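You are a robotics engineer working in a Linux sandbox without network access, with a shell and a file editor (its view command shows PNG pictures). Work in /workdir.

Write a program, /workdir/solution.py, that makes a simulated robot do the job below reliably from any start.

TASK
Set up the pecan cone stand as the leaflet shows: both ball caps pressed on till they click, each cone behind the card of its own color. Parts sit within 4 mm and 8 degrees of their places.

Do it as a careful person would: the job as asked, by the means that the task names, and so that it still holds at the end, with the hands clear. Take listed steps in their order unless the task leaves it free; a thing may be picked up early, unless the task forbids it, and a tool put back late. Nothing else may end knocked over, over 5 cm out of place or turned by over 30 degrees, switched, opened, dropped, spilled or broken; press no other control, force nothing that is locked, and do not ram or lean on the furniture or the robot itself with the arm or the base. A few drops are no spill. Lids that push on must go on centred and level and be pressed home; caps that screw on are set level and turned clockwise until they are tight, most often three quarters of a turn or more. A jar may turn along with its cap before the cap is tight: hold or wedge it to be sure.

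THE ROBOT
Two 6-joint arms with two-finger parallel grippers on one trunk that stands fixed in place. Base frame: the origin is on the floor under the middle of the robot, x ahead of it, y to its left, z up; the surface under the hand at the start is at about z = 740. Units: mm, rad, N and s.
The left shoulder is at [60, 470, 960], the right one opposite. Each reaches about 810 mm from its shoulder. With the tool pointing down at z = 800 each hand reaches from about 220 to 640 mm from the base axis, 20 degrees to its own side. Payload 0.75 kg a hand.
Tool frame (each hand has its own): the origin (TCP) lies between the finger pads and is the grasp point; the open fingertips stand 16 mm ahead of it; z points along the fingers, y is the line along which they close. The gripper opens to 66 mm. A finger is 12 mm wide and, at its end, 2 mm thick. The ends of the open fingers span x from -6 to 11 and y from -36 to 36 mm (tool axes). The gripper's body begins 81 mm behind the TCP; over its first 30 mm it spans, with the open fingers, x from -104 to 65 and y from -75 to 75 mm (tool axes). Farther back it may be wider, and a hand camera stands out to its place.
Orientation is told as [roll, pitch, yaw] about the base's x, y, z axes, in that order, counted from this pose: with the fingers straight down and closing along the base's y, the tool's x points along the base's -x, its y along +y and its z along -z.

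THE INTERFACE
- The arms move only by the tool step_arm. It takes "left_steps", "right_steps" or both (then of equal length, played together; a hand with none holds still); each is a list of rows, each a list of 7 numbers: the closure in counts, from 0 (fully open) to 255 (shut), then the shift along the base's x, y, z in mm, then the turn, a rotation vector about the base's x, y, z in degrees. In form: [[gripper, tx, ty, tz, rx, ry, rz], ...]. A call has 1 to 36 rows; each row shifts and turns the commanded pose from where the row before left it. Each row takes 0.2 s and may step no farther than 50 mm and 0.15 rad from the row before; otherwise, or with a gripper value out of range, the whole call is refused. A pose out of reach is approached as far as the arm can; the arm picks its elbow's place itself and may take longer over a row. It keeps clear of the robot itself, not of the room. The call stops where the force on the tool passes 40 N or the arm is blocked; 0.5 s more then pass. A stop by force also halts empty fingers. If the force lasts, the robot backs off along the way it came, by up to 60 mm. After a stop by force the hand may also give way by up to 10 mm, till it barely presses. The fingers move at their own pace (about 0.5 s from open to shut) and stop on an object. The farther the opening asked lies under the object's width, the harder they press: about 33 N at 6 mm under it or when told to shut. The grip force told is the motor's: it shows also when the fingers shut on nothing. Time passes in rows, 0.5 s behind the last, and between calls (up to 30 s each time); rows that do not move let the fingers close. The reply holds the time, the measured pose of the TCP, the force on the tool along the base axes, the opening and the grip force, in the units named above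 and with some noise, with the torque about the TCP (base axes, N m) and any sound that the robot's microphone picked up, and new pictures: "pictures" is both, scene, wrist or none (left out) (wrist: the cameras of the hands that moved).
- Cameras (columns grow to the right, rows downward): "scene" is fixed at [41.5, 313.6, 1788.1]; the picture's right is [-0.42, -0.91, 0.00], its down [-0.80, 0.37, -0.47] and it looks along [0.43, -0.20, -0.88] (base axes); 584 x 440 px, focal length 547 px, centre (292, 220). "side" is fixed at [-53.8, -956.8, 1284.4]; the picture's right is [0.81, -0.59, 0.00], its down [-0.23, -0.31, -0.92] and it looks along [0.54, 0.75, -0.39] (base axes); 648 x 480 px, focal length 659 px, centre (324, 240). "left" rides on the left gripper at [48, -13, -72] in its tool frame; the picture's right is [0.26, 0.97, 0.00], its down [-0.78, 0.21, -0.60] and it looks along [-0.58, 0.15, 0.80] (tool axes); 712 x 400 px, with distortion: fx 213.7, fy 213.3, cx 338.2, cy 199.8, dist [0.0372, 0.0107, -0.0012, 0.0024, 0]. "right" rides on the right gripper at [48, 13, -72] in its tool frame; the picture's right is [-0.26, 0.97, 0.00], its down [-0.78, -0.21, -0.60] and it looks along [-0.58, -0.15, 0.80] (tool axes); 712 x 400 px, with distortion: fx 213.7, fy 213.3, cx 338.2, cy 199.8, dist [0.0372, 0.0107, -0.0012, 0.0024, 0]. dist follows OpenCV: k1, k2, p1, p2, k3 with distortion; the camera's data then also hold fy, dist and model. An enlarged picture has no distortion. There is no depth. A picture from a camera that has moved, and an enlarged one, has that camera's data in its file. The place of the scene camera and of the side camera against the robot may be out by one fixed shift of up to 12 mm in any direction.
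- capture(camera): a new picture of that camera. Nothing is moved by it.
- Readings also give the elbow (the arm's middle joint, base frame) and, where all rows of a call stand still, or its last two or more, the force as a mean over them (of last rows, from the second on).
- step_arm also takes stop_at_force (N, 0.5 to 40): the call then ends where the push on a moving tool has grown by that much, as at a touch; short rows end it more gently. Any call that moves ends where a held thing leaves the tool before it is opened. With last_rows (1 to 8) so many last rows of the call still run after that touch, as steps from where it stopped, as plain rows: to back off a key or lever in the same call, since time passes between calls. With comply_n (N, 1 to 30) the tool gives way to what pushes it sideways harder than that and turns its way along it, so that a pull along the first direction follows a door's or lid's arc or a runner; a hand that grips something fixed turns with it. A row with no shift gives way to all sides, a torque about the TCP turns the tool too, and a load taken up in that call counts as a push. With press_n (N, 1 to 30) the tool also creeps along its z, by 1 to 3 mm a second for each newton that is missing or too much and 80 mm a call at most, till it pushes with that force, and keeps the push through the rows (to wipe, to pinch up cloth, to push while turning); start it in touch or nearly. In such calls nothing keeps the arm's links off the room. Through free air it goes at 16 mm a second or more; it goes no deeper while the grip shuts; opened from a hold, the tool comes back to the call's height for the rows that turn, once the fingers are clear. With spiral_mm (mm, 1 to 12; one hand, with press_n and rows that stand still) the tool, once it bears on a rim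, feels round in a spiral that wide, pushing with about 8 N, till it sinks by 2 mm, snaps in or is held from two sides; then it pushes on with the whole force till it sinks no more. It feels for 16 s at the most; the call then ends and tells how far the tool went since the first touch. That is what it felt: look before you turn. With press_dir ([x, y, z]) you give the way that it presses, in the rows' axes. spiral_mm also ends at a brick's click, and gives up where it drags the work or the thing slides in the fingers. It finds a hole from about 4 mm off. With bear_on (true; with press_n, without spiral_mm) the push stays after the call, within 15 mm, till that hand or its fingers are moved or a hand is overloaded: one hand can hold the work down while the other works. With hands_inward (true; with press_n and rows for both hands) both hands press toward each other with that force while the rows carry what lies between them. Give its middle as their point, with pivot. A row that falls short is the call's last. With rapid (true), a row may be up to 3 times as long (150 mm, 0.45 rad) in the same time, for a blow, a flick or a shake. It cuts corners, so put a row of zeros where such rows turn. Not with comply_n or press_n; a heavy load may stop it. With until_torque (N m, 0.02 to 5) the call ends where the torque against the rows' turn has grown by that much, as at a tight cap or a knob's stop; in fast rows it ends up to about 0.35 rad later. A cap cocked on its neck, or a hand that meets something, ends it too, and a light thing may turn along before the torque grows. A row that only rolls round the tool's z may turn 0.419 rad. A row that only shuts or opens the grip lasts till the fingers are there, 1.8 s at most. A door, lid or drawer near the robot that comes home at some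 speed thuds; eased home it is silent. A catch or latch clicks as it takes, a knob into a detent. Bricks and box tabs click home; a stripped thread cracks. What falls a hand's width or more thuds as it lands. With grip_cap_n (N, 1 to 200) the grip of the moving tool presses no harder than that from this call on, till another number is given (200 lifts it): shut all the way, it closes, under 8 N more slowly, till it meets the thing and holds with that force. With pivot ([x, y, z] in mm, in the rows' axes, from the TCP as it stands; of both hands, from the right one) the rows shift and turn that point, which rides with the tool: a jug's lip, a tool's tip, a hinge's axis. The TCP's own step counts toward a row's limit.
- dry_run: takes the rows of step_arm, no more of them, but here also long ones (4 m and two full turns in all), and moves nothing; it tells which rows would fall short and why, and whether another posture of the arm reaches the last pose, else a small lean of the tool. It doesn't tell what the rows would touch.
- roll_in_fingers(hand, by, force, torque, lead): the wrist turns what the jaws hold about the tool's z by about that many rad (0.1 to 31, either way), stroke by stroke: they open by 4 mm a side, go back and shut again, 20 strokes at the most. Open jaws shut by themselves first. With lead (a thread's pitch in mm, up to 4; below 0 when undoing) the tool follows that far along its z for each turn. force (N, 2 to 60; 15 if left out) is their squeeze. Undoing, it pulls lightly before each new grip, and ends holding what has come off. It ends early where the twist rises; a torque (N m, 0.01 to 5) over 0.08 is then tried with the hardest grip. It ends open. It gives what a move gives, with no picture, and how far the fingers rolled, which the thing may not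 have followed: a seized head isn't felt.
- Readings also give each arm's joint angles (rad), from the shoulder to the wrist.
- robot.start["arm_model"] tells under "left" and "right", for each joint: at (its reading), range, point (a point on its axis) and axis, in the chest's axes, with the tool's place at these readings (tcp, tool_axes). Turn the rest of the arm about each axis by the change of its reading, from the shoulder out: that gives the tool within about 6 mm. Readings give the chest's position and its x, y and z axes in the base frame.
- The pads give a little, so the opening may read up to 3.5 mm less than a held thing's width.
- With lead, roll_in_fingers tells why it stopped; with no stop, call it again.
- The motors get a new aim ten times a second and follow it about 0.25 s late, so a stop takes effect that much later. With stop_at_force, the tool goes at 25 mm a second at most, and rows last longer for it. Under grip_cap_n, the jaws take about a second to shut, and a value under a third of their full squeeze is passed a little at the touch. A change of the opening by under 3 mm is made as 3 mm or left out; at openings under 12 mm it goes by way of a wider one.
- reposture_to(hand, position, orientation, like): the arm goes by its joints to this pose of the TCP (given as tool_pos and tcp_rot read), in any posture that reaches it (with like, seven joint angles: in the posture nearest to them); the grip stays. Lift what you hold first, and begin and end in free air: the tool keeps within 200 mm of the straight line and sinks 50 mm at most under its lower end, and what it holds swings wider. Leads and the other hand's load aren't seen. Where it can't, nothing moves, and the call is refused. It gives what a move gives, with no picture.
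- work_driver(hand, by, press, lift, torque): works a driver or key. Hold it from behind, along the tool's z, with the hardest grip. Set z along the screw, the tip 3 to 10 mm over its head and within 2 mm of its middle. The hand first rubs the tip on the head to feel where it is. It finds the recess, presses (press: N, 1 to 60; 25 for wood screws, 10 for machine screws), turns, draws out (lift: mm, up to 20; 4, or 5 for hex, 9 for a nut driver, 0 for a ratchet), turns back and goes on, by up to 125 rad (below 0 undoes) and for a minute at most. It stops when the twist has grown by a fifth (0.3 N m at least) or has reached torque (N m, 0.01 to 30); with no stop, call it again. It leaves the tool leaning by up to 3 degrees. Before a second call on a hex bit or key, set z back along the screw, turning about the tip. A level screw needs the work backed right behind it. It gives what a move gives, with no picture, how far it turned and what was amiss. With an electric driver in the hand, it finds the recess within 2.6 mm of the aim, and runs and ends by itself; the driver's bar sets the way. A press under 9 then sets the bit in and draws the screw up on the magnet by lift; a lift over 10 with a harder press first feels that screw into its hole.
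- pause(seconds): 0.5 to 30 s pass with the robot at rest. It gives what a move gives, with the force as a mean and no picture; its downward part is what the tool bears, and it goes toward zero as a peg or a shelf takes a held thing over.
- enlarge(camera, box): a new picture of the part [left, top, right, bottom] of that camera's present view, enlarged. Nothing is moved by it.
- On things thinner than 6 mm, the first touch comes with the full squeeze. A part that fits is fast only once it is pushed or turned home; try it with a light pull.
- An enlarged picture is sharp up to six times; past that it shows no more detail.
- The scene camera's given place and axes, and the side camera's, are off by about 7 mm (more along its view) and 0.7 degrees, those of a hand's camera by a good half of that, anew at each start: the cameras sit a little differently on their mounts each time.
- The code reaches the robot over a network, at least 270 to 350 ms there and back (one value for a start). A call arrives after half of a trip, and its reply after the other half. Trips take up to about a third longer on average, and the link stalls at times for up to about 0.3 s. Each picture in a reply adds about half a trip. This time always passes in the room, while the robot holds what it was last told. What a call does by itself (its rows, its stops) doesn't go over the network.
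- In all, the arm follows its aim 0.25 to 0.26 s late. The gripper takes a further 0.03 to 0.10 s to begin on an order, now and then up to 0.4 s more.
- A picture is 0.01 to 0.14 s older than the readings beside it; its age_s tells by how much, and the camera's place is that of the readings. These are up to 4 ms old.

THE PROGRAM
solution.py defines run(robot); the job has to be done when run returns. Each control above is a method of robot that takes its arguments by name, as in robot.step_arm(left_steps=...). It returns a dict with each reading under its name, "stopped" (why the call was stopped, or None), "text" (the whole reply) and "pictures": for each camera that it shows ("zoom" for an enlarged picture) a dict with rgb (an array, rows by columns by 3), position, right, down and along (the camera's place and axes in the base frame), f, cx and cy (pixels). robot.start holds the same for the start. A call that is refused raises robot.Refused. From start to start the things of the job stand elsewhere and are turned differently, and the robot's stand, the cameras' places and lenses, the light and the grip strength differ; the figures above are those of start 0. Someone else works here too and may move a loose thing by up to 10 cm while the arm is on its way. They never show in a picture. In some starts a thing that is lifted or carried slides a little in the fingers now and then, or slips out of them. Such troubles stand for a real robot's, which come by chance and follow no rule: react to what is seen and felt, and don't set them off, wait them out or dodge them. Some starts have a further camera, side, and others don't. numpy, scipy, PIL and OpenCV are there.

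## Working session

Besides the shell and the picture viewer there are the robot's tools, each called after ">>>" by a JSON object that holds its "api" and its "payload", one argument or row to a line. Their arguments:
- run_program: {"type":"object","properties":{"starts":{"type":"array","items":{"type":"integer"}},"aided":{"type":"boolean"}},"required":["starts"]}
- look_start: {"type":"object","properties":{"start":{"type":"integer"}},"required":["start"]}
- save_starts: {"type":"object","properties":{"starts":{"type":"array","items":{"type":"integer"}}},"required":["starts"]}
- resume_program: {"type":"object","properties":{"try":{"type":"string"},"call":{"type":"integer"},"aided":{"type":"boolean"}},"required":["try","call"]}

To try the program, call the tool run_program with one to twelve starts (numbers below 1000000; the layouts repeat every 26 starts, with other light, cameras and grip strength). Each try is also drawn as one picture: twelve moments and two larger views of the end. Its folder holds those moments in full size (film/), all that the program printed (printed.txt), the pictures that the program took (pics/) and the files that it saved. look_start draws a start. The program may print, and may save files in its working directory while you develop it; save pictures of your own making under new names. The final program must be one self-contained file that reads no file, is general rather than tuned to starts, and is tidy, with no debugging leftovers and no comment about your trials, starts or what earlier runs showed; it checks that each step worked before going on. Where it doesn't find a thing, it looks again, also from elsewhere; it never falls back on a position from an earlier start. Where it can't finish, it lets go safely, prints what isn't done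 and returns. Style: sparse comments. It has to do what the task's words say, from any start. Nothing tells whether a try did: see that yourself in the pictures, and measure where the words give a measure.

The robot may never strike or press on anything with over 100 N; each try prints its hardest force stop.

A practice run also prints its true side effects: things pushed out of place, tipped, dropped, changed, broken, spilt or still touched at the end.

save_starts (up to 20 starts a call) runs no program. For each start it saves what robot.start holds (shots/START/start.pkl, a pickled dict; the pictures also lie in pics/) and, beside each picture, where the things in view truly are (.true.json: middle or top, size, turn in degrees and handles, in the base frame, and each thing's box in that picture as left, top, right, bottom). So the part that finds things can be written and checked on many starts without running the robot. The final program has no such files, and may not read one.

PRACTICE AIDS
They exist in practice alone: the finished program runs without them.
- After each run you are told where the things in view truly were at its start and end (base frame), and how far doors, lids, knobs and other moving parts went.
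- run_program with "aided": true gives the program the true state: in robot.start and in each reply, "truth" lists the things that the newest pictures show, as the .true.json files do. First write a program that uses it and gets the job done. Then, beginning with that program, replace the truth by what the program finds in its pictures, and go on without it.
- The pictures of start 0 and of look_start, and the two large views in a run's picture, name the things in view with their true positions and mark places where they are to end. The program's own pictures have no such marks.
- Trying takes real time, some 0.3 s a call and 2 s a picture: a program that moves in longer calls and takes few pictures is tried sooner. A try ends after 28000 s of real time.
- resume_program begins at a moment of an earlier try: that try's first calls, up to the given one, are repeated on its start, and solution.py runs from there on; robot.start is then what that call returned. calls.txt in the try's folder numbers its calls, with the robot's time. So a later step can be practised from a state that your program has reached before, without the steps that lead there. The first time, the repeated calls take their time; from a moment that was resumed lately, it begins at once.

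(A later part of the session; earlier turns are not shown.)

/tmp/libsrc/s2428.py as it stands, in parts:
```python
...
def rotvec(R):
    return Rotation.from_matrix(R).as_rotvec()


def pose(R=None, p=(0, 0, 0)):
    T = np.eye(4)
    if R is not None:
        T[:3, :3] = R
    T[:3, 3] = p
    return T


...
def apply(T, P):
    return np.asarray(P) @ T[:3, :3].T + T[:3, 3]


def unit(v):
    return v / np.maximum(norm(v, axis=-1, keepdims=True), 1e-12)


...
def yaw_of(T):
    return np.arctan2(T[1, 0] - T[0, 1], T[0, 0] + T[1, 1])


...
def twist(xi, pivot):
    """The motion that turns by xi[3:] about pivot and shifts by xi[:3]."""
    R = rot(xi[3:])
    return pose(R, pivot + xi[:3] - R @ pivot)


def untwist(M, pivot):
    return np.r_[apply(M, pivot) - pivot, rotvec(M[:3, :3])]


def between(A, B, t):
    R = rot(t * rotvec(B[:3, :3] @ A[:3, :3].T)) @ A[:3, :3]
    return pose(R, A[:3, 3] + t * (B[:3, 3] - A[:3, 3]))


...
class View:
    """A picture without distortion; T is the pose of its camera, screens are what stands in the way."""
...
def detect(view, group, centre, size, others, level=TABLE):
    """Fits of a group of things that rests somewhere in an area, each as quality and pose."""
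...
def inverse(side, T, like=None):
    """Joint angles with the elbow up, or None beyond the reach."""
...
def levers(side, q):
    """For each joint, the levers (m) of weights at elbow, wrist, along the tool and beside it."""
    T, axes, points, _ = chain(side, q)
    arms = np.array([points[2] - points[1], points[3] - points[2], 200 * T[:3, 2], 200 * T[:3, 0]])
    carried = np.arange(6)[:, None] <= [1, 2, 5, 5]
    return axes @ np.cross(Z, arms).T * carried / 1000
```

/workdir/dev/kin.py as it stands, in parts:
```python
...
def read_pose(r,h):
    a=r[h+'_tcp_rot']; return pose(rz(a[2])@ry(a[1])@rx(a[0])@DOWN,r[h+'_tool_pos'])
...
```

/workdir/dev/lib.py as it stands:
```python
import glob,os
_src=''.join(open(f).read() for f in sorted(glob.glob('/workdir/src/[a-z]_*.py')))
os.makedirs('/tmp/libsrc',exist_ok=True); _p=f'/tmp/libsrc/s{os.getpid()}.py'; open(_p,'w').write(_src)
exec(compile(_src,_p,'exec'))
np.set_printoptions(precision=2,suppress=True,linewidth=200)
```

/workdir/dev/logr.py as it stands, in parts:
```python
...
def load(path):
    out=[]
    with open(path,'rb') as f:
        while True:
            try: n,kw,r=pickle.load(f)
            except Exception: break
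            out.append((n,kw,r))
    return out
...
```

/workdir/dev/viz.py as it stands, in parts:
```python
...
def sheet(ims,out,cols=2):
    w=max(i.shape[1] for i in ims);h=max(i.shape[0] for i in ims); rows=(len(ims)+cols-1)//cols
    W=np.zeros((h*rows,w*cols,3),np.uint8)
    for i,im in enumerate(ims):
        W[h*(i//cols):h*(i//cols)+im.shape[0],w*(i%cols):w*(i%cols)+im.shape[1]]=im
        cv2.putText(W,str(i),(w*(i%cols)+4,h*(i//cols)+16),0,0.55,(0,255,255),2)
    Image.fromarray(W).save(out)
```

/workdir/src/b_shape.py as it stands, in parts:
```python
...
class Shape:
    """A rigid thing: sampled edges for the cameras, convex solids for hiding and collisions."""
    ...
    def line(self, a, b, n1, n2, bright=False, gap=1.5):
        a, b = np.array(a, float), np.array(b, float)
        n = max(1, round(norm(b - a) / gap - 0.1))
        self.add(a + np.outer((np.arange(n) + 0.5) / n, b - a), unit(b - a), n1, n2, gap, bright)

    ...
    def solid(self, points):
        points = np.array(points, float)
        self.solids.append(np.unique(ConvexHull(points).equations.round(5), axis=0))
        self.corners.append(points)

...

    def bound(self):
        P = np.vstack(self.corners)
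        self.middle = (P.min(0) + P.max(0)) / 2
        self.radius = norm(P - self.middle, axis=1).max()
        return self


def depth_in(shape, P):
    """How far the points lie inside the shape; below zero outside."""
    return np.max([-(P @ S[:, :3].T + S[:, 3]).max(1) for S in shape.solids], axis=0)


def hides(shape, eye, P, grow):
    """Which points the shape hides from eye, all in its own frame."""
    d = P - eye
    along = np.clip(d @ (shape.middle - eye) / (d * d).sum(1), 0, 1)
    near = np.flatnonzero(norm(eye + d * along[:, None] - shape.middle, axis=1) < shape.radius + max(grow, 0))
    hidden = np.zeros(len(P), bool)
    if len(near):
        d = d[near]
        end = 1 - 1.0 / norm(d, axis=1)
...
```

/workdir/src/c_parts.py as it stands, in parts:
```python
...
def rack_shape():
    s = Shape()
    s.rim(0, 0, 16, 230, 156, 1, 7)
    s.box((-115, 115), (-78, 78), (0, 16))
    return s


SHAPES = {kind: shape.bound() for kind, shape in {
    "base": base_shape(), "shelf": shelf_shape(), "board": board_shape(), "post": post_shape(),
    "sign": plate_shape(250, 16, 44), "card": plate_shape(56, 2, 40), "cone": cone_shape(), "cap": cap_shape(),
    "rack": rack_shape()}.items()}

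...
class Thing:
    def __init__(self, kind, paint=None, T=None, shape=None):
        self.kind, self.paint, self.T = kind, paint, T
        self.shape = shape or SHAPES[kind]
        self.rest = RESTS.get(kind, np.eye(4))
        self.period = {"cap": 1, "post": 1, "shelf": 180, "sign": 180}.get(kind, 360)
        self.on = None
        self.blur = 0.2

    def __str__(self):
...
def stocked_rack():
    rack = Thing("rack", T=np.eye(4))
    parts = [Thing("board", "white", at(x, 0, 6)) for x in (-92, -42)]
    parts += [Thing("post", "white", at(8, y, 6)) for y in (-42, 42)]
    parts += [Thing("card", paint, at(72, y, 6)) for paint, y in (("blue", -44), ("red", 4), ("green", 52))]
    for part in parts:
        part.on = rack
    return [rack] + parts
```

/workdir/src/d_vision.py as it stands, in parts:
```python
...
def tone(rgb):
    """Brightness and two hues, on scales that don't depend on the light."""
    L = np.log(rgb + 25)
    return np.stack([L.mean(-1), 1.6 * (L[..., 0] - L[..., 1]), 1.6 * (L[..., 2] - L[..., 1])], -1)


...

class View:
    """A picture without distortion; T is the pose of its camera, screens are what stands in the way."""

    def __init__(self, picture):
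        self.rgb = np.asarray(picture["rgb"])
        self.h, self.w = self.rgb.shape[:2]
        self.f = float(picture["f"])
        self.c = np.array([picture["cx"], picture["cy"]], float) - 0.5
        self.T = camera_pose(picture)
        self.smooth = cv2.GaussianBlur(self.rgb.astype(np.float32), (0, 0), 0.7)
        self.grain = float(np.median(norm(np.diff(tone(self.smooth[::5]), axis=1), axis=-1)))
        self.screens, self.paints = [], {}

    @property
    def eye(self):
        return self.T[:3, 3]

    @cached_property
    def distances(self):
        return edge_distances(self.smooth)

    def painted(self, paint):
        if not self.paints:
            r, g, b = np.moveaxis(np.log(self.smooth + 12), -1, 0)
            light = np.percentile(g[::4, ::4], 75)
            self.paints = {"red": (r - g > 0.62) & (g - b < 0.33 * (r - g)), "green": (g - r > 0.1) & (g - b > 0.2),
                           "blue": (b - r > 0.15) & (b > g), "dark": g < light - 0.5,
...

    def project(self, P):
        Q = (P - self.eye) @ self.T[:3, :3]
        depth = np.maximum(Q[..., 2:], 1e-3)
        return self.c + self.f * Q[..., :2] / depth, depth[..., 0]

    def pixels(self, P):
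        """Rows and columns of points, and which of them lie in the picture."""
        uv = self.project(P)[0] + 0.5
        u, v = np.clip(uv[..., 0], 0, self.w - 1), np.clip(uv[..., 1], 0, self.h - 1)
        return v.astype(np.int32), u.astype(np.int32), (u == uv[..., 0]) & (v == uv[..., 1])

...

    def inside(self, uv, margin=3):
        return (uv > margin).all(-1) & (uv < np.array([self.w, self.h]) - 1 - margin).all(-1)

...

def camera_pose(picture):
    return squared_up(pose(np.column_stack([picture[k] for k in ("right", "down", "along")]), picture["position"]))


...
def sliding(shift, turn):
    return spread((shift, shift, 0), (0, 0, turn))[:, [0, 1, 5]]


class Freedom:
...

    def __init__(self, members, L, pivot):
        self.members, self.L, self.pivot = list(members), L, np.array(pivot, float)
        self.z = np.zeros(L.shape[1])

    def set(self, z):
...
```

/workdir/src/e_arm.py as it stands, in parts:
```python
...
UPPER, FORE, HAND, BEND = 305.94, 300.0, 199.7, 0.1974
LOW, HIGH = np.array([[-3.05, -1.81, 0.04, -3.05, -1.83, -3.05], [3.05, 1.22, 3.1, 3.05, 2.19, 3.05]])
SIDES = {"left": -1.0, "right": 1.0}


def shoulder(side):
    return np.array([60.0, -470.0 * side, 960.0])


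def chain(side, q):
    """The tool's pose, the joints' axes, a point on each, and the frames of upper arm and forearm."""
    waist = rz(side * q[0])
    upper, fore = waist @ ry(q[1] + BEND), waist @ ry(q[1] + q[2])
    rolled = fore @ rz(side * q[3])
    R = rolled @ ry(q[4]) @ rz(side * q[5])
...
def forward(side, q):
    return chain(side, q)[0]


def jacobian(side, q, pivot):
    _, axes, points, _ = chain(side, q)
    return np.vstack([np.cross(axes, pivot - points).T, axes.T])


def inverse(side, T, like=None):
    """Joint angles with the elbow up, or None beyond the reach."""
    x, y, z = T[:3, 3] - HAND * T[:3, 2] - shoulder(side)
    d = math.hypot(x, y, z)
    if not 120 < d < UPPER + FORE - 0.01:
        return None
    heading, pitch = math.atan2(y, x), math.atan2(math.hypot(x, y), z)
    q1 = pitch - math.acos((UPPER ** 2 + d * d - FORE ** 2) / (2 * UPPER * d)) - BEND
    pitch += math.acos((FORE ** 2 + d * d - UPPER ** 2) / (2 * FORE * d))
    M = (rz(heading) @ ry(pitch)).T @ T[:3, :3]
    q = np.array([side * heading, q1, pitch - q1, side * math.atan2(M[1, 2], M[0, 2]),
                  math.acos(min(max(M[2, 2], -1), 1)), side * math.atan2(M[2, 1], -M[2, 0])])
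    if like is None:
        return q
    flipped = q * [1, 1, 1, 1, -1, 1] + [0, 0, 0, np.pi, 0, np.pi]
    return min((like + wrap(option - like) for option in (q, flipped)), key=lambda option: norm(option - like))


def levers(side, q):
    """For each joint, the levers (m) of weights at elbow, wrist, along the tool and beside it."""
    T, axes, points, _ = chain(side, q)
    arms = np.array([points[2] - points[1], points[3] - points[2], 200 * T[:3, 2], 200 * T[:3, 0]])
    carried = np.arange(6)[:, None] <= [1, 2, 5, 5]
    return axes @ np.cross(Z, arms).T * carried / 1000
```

View /tmp/a.png

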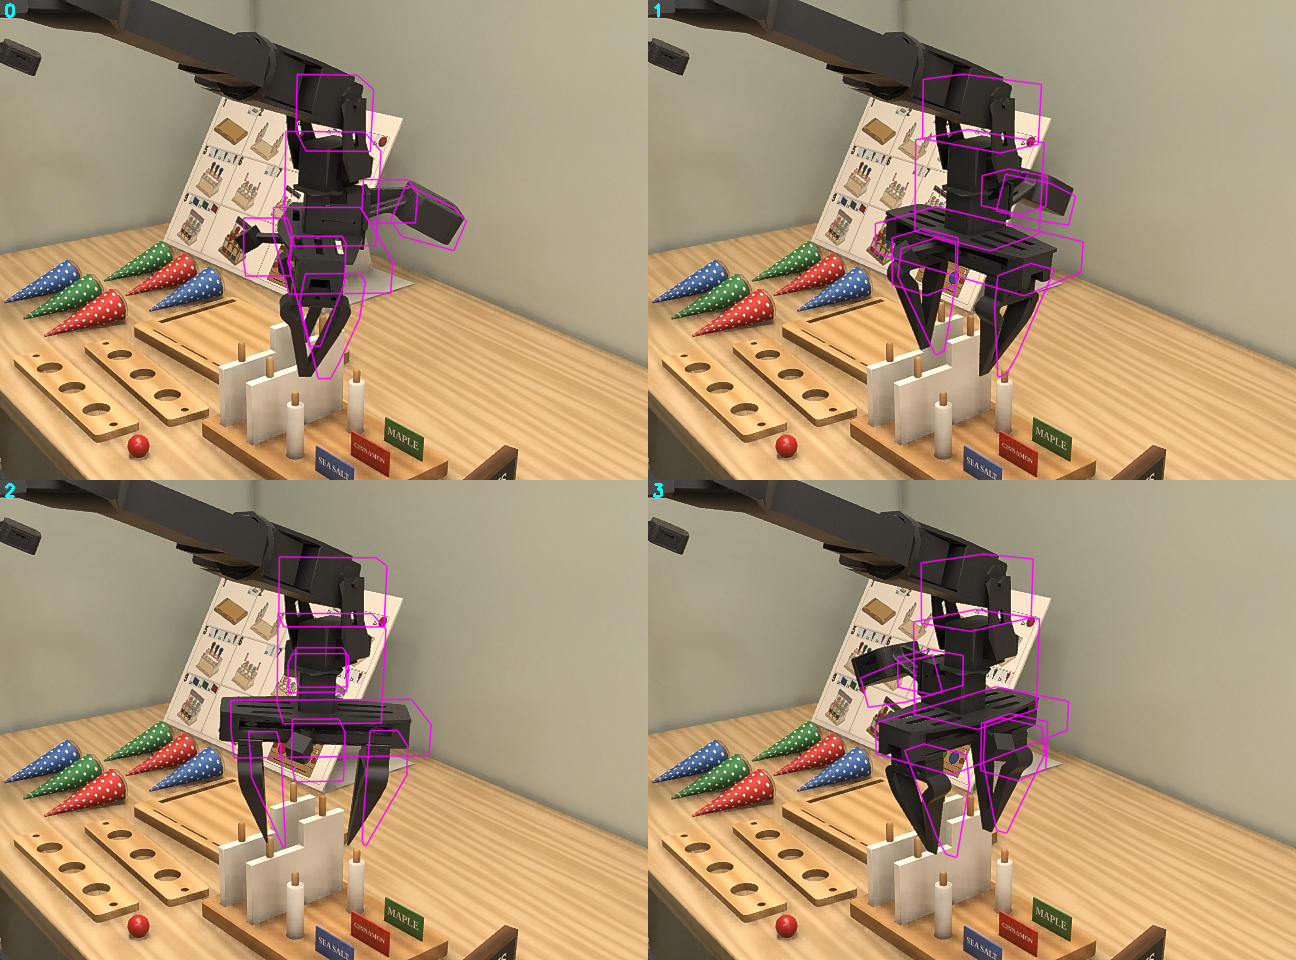

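```bash
cd /workdir; cat > /tmp/leaf.py <<'E'
import sys,pickle; sys.path.insert(0,'dev')
from lib import *; from logr import load,pic; from viz import *
C=pickle.load(open('dev/cal.pkl','rb')); ims=[]
for d in list(C)[:3]:
    L=load(d+'/log.pkl')
    for n,kw,r in L:
        if n=='capture':
            v=View(pic(r['pictures'][kw['camera']])); ims.append(v.rgb)
sheet(ims[0::2]+ims[1::2],'/tmp/a.png',3)
E
python3 /tmp/leaf.py
```

```text
(no output)
```

View /tmp/a.png

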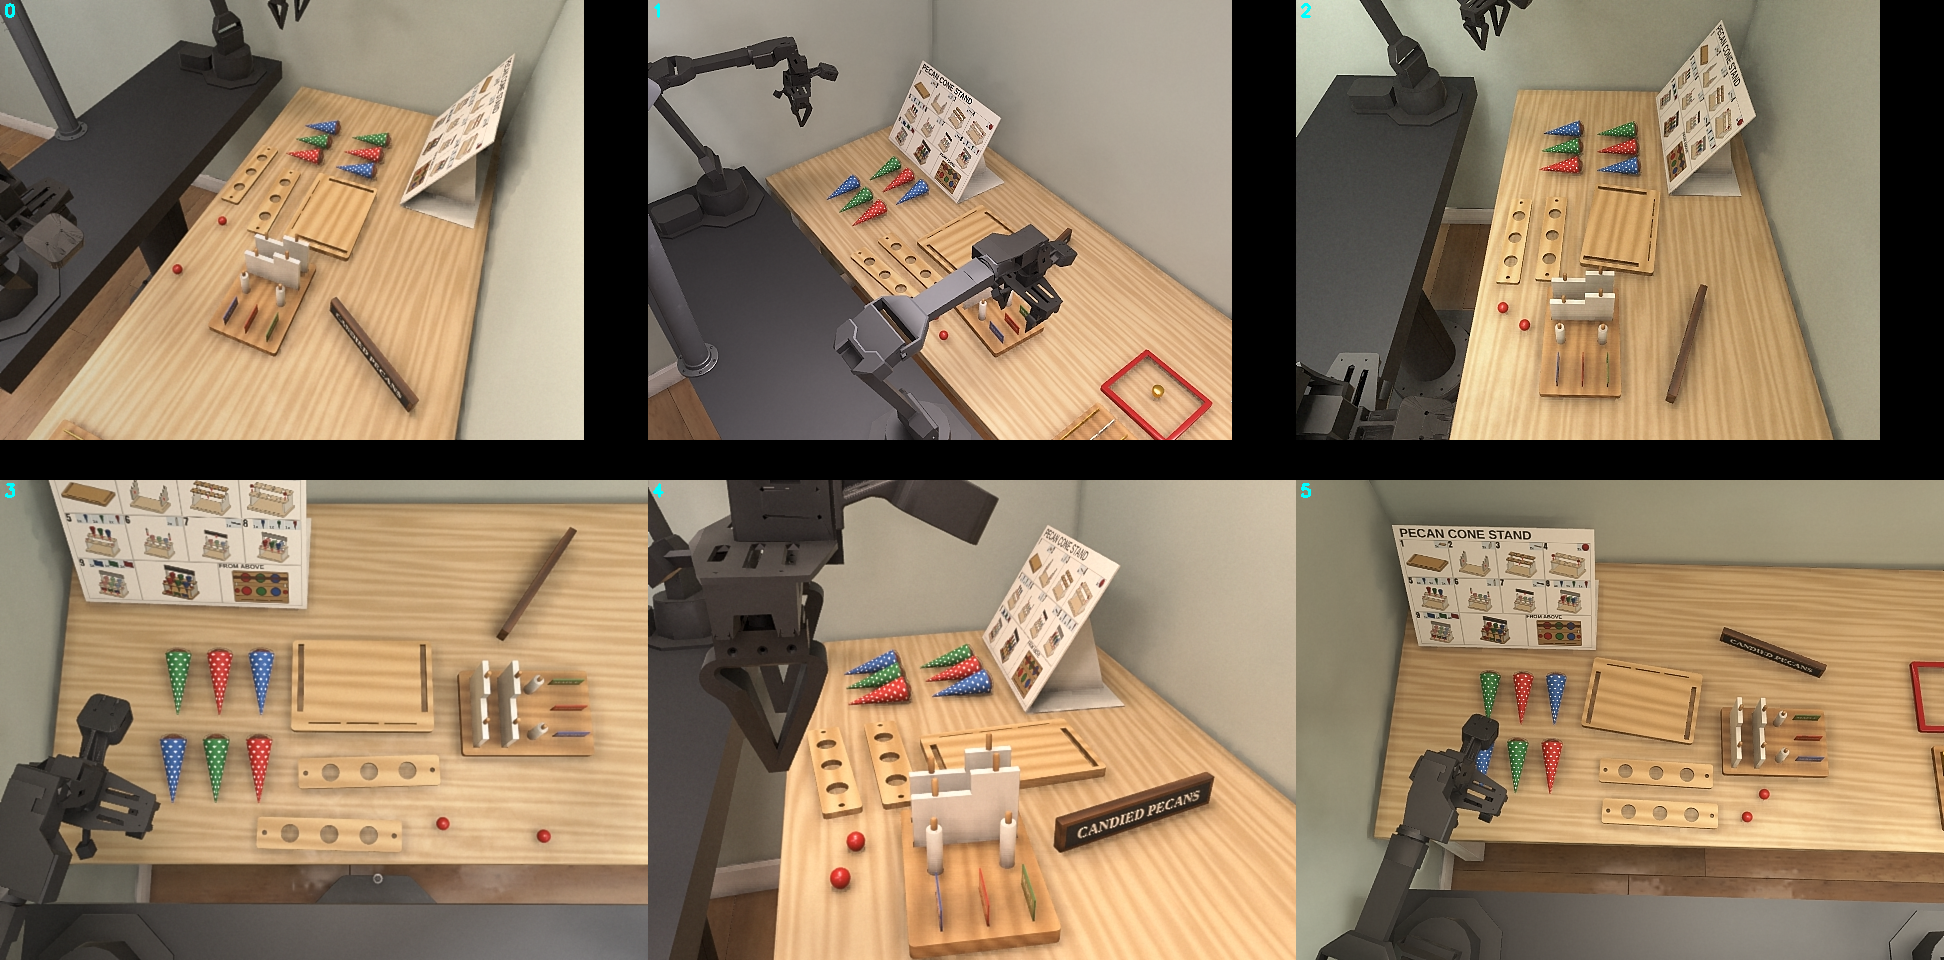

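```bash
cd /workdir; cat > /tmp/leaf.py <<'E'
import sys,pickle; sys.path.insert(0,'dev')
from lib import *; from logr import load,pic; from viz import *
C=pickle.load(open('dev/cal.pkl','rb'))
def views(d):
    L=load(d+'/log.pkl'); V={}
    for n,kw,r in L:
        if n=='capture':
            c=kw['camera']; v=V[c]=View(pic(r['pictures'][c])); v.T=dict(C[d]['fixed'])[c]
    return V
def ray(v,uv): return unit(v.T[:3,:3]@np.r_[(np.array(uv)-v.c)/v.f,1])
def tri(V,a,b):
    A=0;B=0
    for v,uv in ((V['scene'],a),(V['side'],b)):
        d=ray(v,uv); M=np.eye(3)-np.outer(d,d); A=A+M; B=B+M@v.eye
    return np.linalg.solve(A,B)
def flat(v,uv): d=ray(v,uv); return v.eye+d*(740-v.eye[2])/d[2]
V=views('runs/009_start30')
for a,b in (((372,193),(299,169)),((459,120),(299,50)),((426,21),(97,45)),((361,93),(121,166))): print(tri(V,a,b))
print('table',[flat(V['side'],p) for p in ((78,357),(600,372),(500,92))], [(k,T[:3,3].round()) for k,p,T in C['runs/009_start30']['known'] if k=='cone'][:2])
V=views('runs/009_start27')
print([flat(V['side'],p) for p in ((85,121),(307,128),(300,384),(600,385),(400,24),(50,220))], [(k,T[:3,3].round()) for k,p,T in C['runs/009_start27']['known'] if k=='cone'][:2])
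V=views('runs/009_start29')
for a,b in (((311,202),(376,232)),((352,128),(472,82)),((274,61),(402,47))): print(tri(V,a,b))
print([(k,T[:3,3].round()) for k,p,T in C['runs/009_start29']['known'] if k=='cone'][:2])
E
python3 /tmp/leaf.py
```

```text
[741.39 218.71 748.15]
[896.45 216.14 994.77]
[ 894.18  637.82 1001.19]
[739.76 639.33 757.63]
table [array([286.99, 677.17, 740.  ]), array([ 284.69, -441.86,  740.  ]), array([ 970.35, -272.19,  740.  ])] [('cone', array([552., 382., 741.])), ('cone', array([392., 306., 741.]))]
[array([735.52, 587.55, 740.  ]), array([714.98, 162.95, 740.  ]), array([239.63, 177.91, 740.  ]), array([ 231.59, -338.58,  740.  ]), array([934.52, -23.04, 740.  ]), array([539.66, 636.89, 740.  ])] [('cone', array([507., 325., 741.])), ('cone', array([346., 251., 741.]))]
[650.74 129.9  753.44]
[ 769.1    83.53 1016.32]
[837.26 559.8  997.  ]
[('cone', array([341., 256., 741.])), ('cone', array([501., 332., 741.]))]
```

```bash
cd /workdir
python3 - <<'E'
import re
s=open('src/b_shape.py').read()
s=s.replace('''        self.radius = norm(P - self.middle, axis=1).max()
        return self
''','''        self.radius = norm(P - self.middle, axis=1).max()
        self.box_half = np.ptp(P, axis=0) / 2
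        self.wires = np.unique(np.vstack([hull_wires(c, pitch) for c in self.corners]).round(2), axis=0)
        return self


def hull_wires(corners, pitch):
    """Points along the edges of a convex solid."""
    hull = ConvexHull(corners)
    points = [corners]
    for face, plane, neighbours in zip(hull.simplices, hull.equations, hull.neighbors):
        for k, other in enumerate(neighbours):
            a, b = corners[np.sort(np.delete(face, k))]
            if plane[:3] @ hull.equations[other, :3] < 0.999:
                points.append(np.linspace(a, b, int(norm(b - a) / pitch) + 2))
    return np.vstack(points)
''').replace("def bound(self):","def bound(self, pitch=5.0):")
s+='''

def gap(a, b, limit):
    """About the least distance between two things, up to limit; below zero where they overlap."""
    if norm(a.middle - b.middle) > a.shape.radius + b.shape.radius + limit:
        return limit
    for one, other in ((a, b), (b, a)):
        P = apply(inv(other.T) @ one.T, one.shape.wires)
        P = P[(abs(P - other.shape.middle) < other.shape.box_half + max(limit, 0)).all(1)]
        if len(P):
            limit = min(limit, -depth_in(other.shape, P).max())
    return limit
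'''
open('src/b_shape.py','w').write(s)
s=open('src/c_parts.py').read()
s=s.replace('''SHAPES = {kind''','''def leaflet_shape():
    s = Shape()
    up, out = rx(rad(-32)) @ Z, rx(rad(-32)) @ -Y
    corners = [np.array([x, 0, 8]) + h * up for x, h in ((-210, 0), (210, 0), (210, 297), (-210, 297))]
    for a, b in zip(corners, np.roll(corners, -1, 0)):
        s.line(a, b, out, unit(np.cross(b - a, out)))
    s.solid(corners + [(x, 160, 0) for x in (-210, 210)])
    return s


SHAPES = {kind''').replace('''"rack": rack_shape()}''','''"rack": rack_shape(), "leaflet": leaflet_shape()}''')
open('src/c_parts.py','w').write(s)
E
cat > /tmp/t.py <<'E'
import sys,pickle,time; sys.path.insert(0,'dev')
from lib import *; from logr import load,pic; from viz import *; import kin
print({k:len(s.wires) for k,s in SHAPES.items()})
SAG = np.array([[0,0,0,0],[-47.6,-28.1,-4.6,3.3],[0,-33.6,-15.5,-4.9],[0,0,-43.4,5.9],[0,0,-17.4,-2.5],[0,0,0,6.8]])/1000
C=pickle.load(open('dev/cal.pkl','rb')); ims=[]
for d in C:
    L=load(d+'/log.pkl'); R=[]; V=[]
    for n,kw,r in L:
        if 'right_tool_pos' in r: last=r
        if n=='note':
            for h,T in kw['cmd'].items():
                s=SIDES[h]; a=inverse(s,T); q=inverse(s,kin.read_pose(last,h)); R.append(a-q-(levers(s,q)*SAG).sum(1))
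        if n=='capture':
            c=kw['camera']; v=View(pic(r['pictures'][c])); v.T=dict(C[d]['fixed'])[c]; v.doubt=(12,.5); V.append(v)
    print(np.median(R,0)*1e3,np.median(np.abs(R),0)*1e3, [v.eye.round() for v in V])
    for v in V:
        g=[Thing('leaflet','white',np.eye(4))]; t0=time.time(); F=detect(v,g,(700,350),(200,250),[]); print('  ',[(round(q,2),*T[:2,3].round().tolist(),round(deg(yaw_of(T)))) for q,T in F[:3]],round(time.time()-t0,1))
E
python3 /tmp/t.py
```

```text
{'base': 360, 'shelf': 256, 'board': 444, 'post': 220, 'sign': 252, 'card': 84, 'cone': 350, 'cap': 122, 'rack': 328, 'leaflet': 542}
[ 0.08 -4.47  2.64  0.52 -1.05 -1.03] [2.42 9.73 5.61 1.91 3.45 4.22] [array([ 746., -650., 1548.]), array([ 217.,  132., 1872.])]
   [(0.79, 722.0, 405.0, -93), (0.7, 705.0, 424.0, -100), (0.64, 735.0, 368.0, 179)] 0.4
   [(0.77, 720.0, 368.0, -93), (0.64, 804.0, 403.0, -90), (0.61, 806.0, 387.0, -90)] 0.5
[0.6  2.78 1.71 0.66 0.15 2.71] [2.   7.75 5.66 2.09 1.95 4.21] [array([-270., -945., 1992.]), array([ 329., -783., 1224.])]
   [(0.93, 666.0, 354.0, -93), (0.81, 817.0, 107.0, 86), (0.79, 821.0, 155.0, 86)] 0.4
   [(0.59, 642.0, 423.0, -126), (0.56, 650.0, 448.0, -125), (0.53, 679.0, 514.0, -124)] 0.4
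[ 1.65  2.27  1.31  0.01 -0.1   2.37] [2.21 7.   5.5  2.09 1.63 3.07] [array([ 538., -566., 1612.]), array([  62.,  143., 2161.])]
   [(0.95, 739.0, 431.0, -90), (0.8, 729.0, 418.0, -90), (0.76, 740.0, 458.0, -90)] 0.4
   [(0.95, 740.0, 429.0, -90), (0.83, 740.0, 420.0, -90), (0.8, 740.0, 358.0, -90)] 0.4
[ 0.82  0.74  2.68 -1.02 -0.28  2.95] [1.76 7.89 5.13 2.23 3.08 3.34] [array([ 535., -574., 1637.]), array([ -16., -742., 1219.])]
   [(0.94, 725.0, 348.0, -92), (0.94, 725.0, 349.0, -92), (0.84, 548.0, 438.0, 180)] 0.4
   [(0.8, 751.0, 371.0, -90), (0.72, 841.0, 468.0, -169), (0.7, 766.0, 386.0, -89)] 0.4
[ 1.52  1.59  0.28 -1.52  1.2   2.45] [2.28 7.16 5.17 2.31 3.05 3.51] [array([  613., -1050.,  1590.]), array([   11., -1063.,  1358.])]
   [(0.91, 725.0, 322.0, -91), (0.9, 725.0, 326.0, -91), (0.82, 726.0, 331.0, -91)] 0.4
   [(0.73, 650.0, 296.0, -105), (0.73, 601.0, 203.0, -85), (0.69, 722.0, 321.0, -90)] 0.4
[-1.29 -0.26  1.    1.17  1.39 -1.84] [2.63 8.58 5.48 2.43 3.02 3.75] [array([  356., -1343.,  1914.]), array([ -40., -756., 1208.])]
   [(0.9, 673.0, 227.0, -89), (0.81, 650.0, 193.0, -89), (0.76, 673.0, 250.0, -90)] 0.4
   [(0.74, 658.0, 210.0, -90), (0.72, 702.0, 244.0, -85), (0.72, 823.0, 384.0, -174)] 0.4
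```

```bash
cd /workdir; python3 - <<'E'
s=open('src/e_arm.py').read()
s=s.replace('''SIDES = {"left": -1.0, "right": 1.0}
''','''SIDES = {"left": -1.0, "right": 1.0}
TIP, OPEN = np.array([3.5, 0.0, 16.0]), 66.0

# how far each joint trails its aim (rad): by the weights' levers, by friction and by torque (N m)
SAG = np.array([[0, 0, 0, 0], [-47.6, -28.1, -4.6, 3.3], [0, -33.6, -15.5, -4.9],
                [0, 0, -43.4, 5.9], [0, 0, -17.4, -2.5], [0, 0, 0, 6.8]]) / 1000
FRICTION = np.array([2.1, 9.5, 7.0, 2.5, 3.2, 2.9]) / 1000
SOFTNESS = 1 / np.array([60.0, 265, 227, 56, 150, 56])

# spread of what calibration finds: joint offsets, flex of shoulder and elbow, the camera's mount, height
ERRORS = np.r_[rad([1.5, 1, 1, 3, 2, 3]), 0.01, 0.01, 4, 4, 6, rad([0.4, 0.4, 0.4]), 2]
''')
s=s.replace('''def inverse(side, T, like=None):
    """Joint angles with the elbow up, or None beyond the reach."""''','''def inverse(side, T):
    """Joint angles with the elbow up and the wrist bent forward, or None beyond the reach."""''')
s=s[:s.index("    q = np.array([side * heading")]+'''    return np.array([side * heading, q1, pitch - q1, side * math.atan2(M[1, 2], M[0, 2]),
                     math.acos(min(max(M[2, 2], -1), 1)), side * math.atan2(M[2, 1], -M[2, 0])])
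'''+s[s.index("\n\ndef levers"):]
s=s.replace("LOW, HIGH = np.array([[-3.05, -1.81, 0.04, -3.05, -1.83, -3.05], [3.05, 1.22, 3.1, 3.05, 2.19, 3.05]])","LOW, HIGH = np.array([[-2.0, -1.5, 0.42, -2.7, 0.2, -2.98], [2.0, 1.17, 2.9, 2.7, 2.14, 2.98]])")
s+='''

def body(margin, blur, *solids, pitch=6.0):
    """A thing without edges to look for, given by convex solids and the room to be kept round it."""
    shape = Shape()
    for corners in solids:
        shape.solid(corners)
    thing = Thing("body", T=np.eye(4), shape=shape.bound(pitch))
    thing.margin, thing.blur = margin, blur
    return thing


def slices(*levels):
    return [(x, y, z) for xs, ys, zs in levels for x in xs for y in ys for z in zs]


def arm_bodies(side):
    """Two fingers, hand, forearm and upper arm."""
    fingers = []
    for s in (1, -1):
        tip, pad = ((-1.5, 8.5), (0, 2 * s), [16]), ((-7, 11.5), (1.5 * s, 8 * s), [0])
        neck, root = ((-21, 19), (5 * s, 22 * s), [-38]), ((-22, 26), (6 * s, 29 * s), (-52, -81))
        fingers.append(body(1.0, 1.5, slices(tip, pad, neck), slices(neck, root), pitch=3.0))
    hand = body(4.0, 3.0, slices(((-24, 24), (-75, 75), (-108, -81))), slices(((-33, 33), (-38, 38), (-215, -95))),
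                slices(((36, 64), (13 * side - 13, 13 * side + 13), (-96, -66))),
                slices(((-100, -56), (-23, 23), [-92]), ((-106, -30), (-23, 23), [-112]), ((-70, -30), (-23, 23), [-138])))
    fore = body(12.0, 8.0, slices(((-25, 25), (-25, 25), (0, 190))), slices(((-28, 28), (-38, 38), (190, 325))), pitch=15.0)
    upper = body(15.0, 10.0, slices(((-85, 30), (-40, 40), (0, 335))), pitch=25.0)
    return fingers + [hand, fore, upper]


class Trouble(Exception):
    """A step didn't go as planned; the thing at hand is then looked for and taken up anew."""


class Arm:
    """One arm. Its true pose T is its reading, put right by the calibration and by the last look."""

    def __init__(self, robot, name):
        self.robot, self.name, self.side = robot, name, SIDES[name]
        self.errors, self.bias = np.zeros(len(ERRORS)), np.zeros(6)
        self.bodies, self.ghosts = arm_bodies(self.side), arm_bodies(self.side)
        self.held, self.grip, self.closure, self.heard = None, None, 0, ""
        # for each joint: what it trails beyond the sag, its friction, and the way it last went
        self.trail, self.way = np.c_[np.zeros(6), FRICTION], np.zeros(6)
        self.trail_doubt = np.array([np.diag([0.003, 0.25 * f]) ** 2 for f in FRICTION])
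        self.note(robot.start)
        self.mount = inv(forward(self.side, self.q)) @ camera_pose(robot.start["pictures"][name])
        self.aim, self.aim_known = forward(self.side, self.q), False

    def note(self, reply):
        roll, pitch, yaw = reply[self.name + "_tcp_rot"]
        self.width = reply[self.name + "_gripper_width"]
        self.stand_at(pose(rz(yaw) @ ry(pitch) @ rx(roll) @ DOWN, reply[self.name + "_tool_pos"]))

    def stand_at(self, reading):
        self.q = inverse(self.side, reading)
        self.update()

    def update(self):
        self.T = self.place(self.bodies, self.q, self.width)
        if self.held:
            self.held.T = self.T @ self.grip

    def flexed(self, q, errors):
        q = q + errors[:6]
        q[1:3] += errors[6:8] * (levers(self.side, q)[1:3, :2].sum(1) - [0.4, 0.25]) / 0.25
        return q

    def place(self, bodies, q, width):
        """Puts the bodies where the arm is at these readings; gives the tool's pose."""
        T, _, _, (upper, fore) = chain(self.side, self.flexed(q, self.errors))
        T = twist(self.bias + np.r_[0, 0, self.errors[14], 0, 0, 0], T[:3, 3]) @ T
        for thing, frame in zip(bodies, (T @ at(y=width / 2), T @ at(y=-width / 2), T, fore, upper)):
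            thing.T = frame
        return T

    def camera_on(self, T, errors):
        return T @ twist(errors[8:14], self.mount[:3, 3]) @ self.mount

    def camera_at(self, q, errors):
        return self.camera_on(at(z=errors[14]) @ forward(self.side, self.flexed(q, errors)), errors)

    def solve(self, T):
        """The readings at which the tool is truly at T, or None."""
        q = inverse(self.side, twist(-self.bias - np.r_[0, 0, self.errors[14], 0, 0, 0], T[:3, 3]) @ T)
        if q is None:
            return None
        q -= self.errors[:6]
        q -= self.flexed(q, self.errors) - q - self.errors[:6]
        return q if (q > LOW).all() and (q < HIGH).all() else None

    def sag(self, q):
        return (levers(self.side, q) * SAG).sum(1)

    def aim_for(self, q, force=np.zeros(3)):
        torque = jacobian(self.side, q, forward(self.side, q)[:3, 3])[:3].T @ force / 1000
        return q + self.sag(q) + self.trail[:, 0] + self.trail[:, 1] * self.way + SOFTNESS * torque

    def play(self, aims, **options):
        """Sends joint aims as rows of the tool's pose; tells whether all of them ran."""
        self.heard = ""
        for first in range(0, len(aims), 36):
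            rows = []
            for q in aims[first:first + 36]:
                T = forward(self.side, q)
                step = np.r_[T[:3, 3] - self.aim[:3, 3], deg(rotvec(T[:3, :3] @ self.aim[:3, :3].T))]
                step /= max(1, norm(step[:3]) / 49, norm(step[3:]) / 8.5)
                rows.append([self.closure, *step.tolist()])
                self.aim = pose(rot(rad(step[3:])) @ self.aim[:3, :3], self.aim[:3, 3] + step[:3])
            reply = self.robot.step_arm(**{self.name + "_steps": rows}, **options)
            self.note(reply)
            self.heard += reply["text"].lower()
            if reply["stopped"]:
                self.aim, self.aim_known = forward(self.side, self.q), False
                return False
        return True

    def reset_aim(self):
        """Tells the robot outright where to aim; in free air only."""
        self.way[:] = 0
        self.aim = forward(self.side, self.aim_for(self.q))
        angles = Rotation.from_matrix(self.aim[:3, :3] @ DOWN).as_euler("xyz")
        self.note(self.robot.reposture_to(hand=self.name, position=self.aim[:3, 3].tolist(), orientation=angles.tolist()))
        self.aim_known = True

    def follow(self, path, free=True):
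        """Runs through joint readings. What the joints still lack after a move in free air is learned."""
        aims, before, start = [], self.q, self.q
        for q in path:
            self.way = np.clip(self.way + (q - before) / 2.5e-4, -1, 1)
            aims.append(self.aim_for(q))
            before = q
        if not self.play(aims + aims[-1:]):
            raise Trouble(f"the {self.name} arm was stopped")
        if free:
            for j, lack in enumerate(np.clip(path[-1] - self.q, -0.012, 0.012)):
                moved = min(abs(path[-1] - start).max() / 0.15, 1)
                P = self.trail_doubt[j] + np.diag([2e-4 + 2e-3 * moved, 1e-4 + 4e-4 * moved]) ** 2
                H = np.array([1, self.way[j]])
                gain = P @ H / (H @ P @ H + 2.5e-4 ** 2)
                self.trail[j] += gain * lack
                self.trail_doubt[j] = P - np.outer(gain, H @ P)
            self.trail[:, 1] = np.clip(self.trail[:, 1], 0.4 * FRICTION, 1.8 * FRICTION)

    def straight(self, A, B, speed):
        """Joint readings along the line from A to B at speed mm a row, or None beyond the reach."""
        xi = untwist(B @ inv(A), A[:3, 3])
        path = [self.solve(between(A, B, t)) for t in eased(max(norm(xi[:3]), 300 * norm(xi[3:])) / speed)]
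        if any(q is None for q in path) or abs(np.diff([path[0]] + path, axis=0)).max() > 1:
            return None
        return path

    def move(self, T, speed=15.0, free=True):
        path = self.straight(self.T, T, speed)
        if path is None:
            raise Trouble(f"out of the {self.name} arm's reach")
        self.follow(path, free)

    def miss(self, T, points):
        """How far points that ride with the tool are from where they would be with the tool at T."""
        return apply(T, points) - apply(self.T, points)

    def settle(self, T, points=(TIP,), within=0.3, speed=15.0):
        for _ in range(5):
            self.move(T, speed)
            if (norm(self.miss(T, points) * [1, 1, 0.5], axis=1) < within).all():
                break

    def set_fingers(self, width, force=200):
        self.closure = int(np.clip(round((OPEN - width) / 0.2588), 0, 255))
        row = [self.closure, 0, 0, 0, 0, 0, 0]
        self.note(self.robot.step_arm(**{self.name + "_steps": [row] * (3 if force > 100 else 7)}, grip_cap_n=force))


def eased(rows):
    """Shares of a way of so many full rows, with a gentle start and end."""
    n = int(np.ceil(rows)) + (2 if rows > 1 else 0)
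    steps = np.minimum(np.minimum(np.arange(n) + 1, n - np.arange(n) - 0.3) / 2.2, 1) if n > 1 else np.ones(1)
    return np.cumsum(steps) / steps.sum()
'''
open('src/e_arm.py','w').write(s)

s=open('src/c_parts.py').read()
s=s.replace('''        self.on = None
        self.blur = 0.2
''','''        # what it sits on or in, its place there, and the spread of its pose about that place and a pivot
        self.on, self.seat, self.play, self.pivot = None, None, None, self.shape.middle
        self.blur, self.margin = 0.2, 0.0
''').replace('''    @property
    def middle(self):''','''    def sit(self, on, seat, play, pivot=(0, 0, 0)):
        self.on, self.seat, self.play, self.pivot = on, seat, play, np.array(pivot, float)

    @property
    def middle(self):''').replace('''        part.on = rack
''','''        part.sit(rack, part.T, sliding(0.5, 0.4))
''')
open('src/c_parts.py','w').write(s)

s=open('src/d_vision.py').read()
a=s.index('class View:'); b=s.index('def camera_pose')
s=s[:a]+'''class Lens:
    """A camera without distortion at the pose T; screens are what stands in its way."""

    def __init__(self, T, f, c, w, h, screens=()):
        self.T, self.f, self.c, self.w, self.h, self.screens = T, f, np.array(c, float), w, h, list(screens)

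    @property
    def eye(self):
        return self.T[:3, 3]

    def project(self, P):
        Q = (P - self.eye) @ self.T[:3, :3]
        depth = np.maximum(Q[..., 2:], 1e-3)
        return self.c + self.f * Q[..., :2] / depth, depth[..., 0]

    def inside(self, uv, margin=3):
        return (uv > margin).all(-1) & (uv < np.array([self.w, self.h]) - 1 - margin).all(-1)

    def slopes(self, P):
        """How the pixels of points move as the points do."""
        Q = (P - self.eye) @ self.T[:3, :3]
        R = self.T[:3, :3].T
        return (R[None, :2] - (Q[:, :2] / Q[:, 2:])[:, :, None] * R[2]) * (self.f / Q[:, 2])[:, None, None]


class View(Lens):
    """An enlarged picture of a camera."""

    def __init__(self, picture, camera=None):
        self.rgb, self.camera = np.asarray(picture["rgb"]), camera
        super().__init__(camera_pose(picture), float(picture["f"]), (picture["cx"] - 0.5, picture["cy"] - 0.5),
                         *self.rgb.shape[1::-1])
        self.smooth = cv2.GaussianBlur(self.rgb.astype(np.float32), (0, 0), 0.7)
        self.grain = float(np.median(norm(np.diff(tone(self.smooth[::5]), axis=1), axis=-1)))
        self.paints, self.doubt = {}, (2.0, 0.3)

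'''+s[s.index('    @cached_property\n    def distances'):s.index('    def project(self, P):')]+s[s.index('    def pixels(self, P):'):s.index('    def inside(self, uv')]+'\n'+s[b:]
s=s.replace('''    def __init__(self, members, L, pivot):
        self.members, self.L, self.pivot = list(members), L, np.array(pivot, float)
        self.z = np.zeros(L.shape[1])
''','''    def __init__(self, members, L, pivot, moved=np.zeros(6)):
        self.members, self.L, self.pivot = list(members), L, np.array(pivot, float)
        self.z = np.linalg.lstsq(L, moved)[0]
''')
open('src/d_vision.py','w').write(s)
E
cat > /tmp/t.py <<'E'
import sys,pickle,time; sys.path.insert(0,'dev')
from lib import *; from logr import load,pic; from viz import *; import kin
C=pickle.load(open('dev/cal.pkl','rb'))
d='runs/009_start27'; L=load(d+'/log.pkl')
for n,kw,r in L:
    if n=='capture' and kw['camera']=='side': v=View(pic(r['pictures']['side'])); v.T=dict(C[d]['fixed'])['side']
def flat(v,uv,z): d=v.T[:3,:3]@np.r_[(np.array(uv)-v.c)/v.f,1]; return v.eye+d*(z-v.eye[2])/d[2]
print(flat(v,(300,425),833),flat(v,(600,428),833))
print([l for l in L if l[0]=='step_arm'][0][2]['text'])
for r in (0,0.3,1,1.5,3,6): print(np.diff(np.r_[0,eased(r)])*r)
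E
python3 /tmp/t.py
```

```text
[175.32 174.34 833.  ] [ 165.24 -292.39  833.  ]
time_s: 9.8
left_tool_pos: [301.2, 398.8, 1075.2]
left_tcp_rot: [0.002, 0.016, -0.262]
left_contact_force: [3.0, -1.6, 0.4]
left_mean force: [4.33, -1.71, 1.07]
left_moment: [-0.07, -0.15, 0.01]
left_gripper_width: 65.9
left_grip_force: 0.0
left_joint angles: [0.288, -0.344, 0.0, 1.873, 0.0, 1.63, 0.026]
left_elbow: [16.8, 483.2, 1263.0]
right_tool_pos: [301.9, -469.7, 1075.2]
right_tcp_rot: [-0.002, 0.018, -0.004]
right_contact_force: [5.3, -0.2, 1.2]
right_mean force: [5.52, 0.43, 1.57]
right_moment: [-0.04, -0.16, -0.03]
right_gripper_width: 65.9
right_grip_force: 0.1
right_joint angles: [0.003, -0.374, 0.0, 1.899, -0.002, 1.635, 0.005]
right_elbow: [6.1, -470.0, 1260.9]
left joints allow a turn about the tool's z of: [2.967, -2.967]
right joints allow a turn about the tool's z of: [2.967, -2.967]
chest position: [-0.1, 0.1, 960.1]
chest axes: [[1.0, 0.0, 0.0], [0.0, 1.0, 0.0], [0.0, 0.0, 1.0]]
[0.]
[0.3]
[1.]
[0.28 0.56 0.47 0.19]
[0.39 0.79 0.87 0.67 0.28]
[0.42 0.85 0.93 0.93 0.93 0.93 0.72 0.3 ]
```

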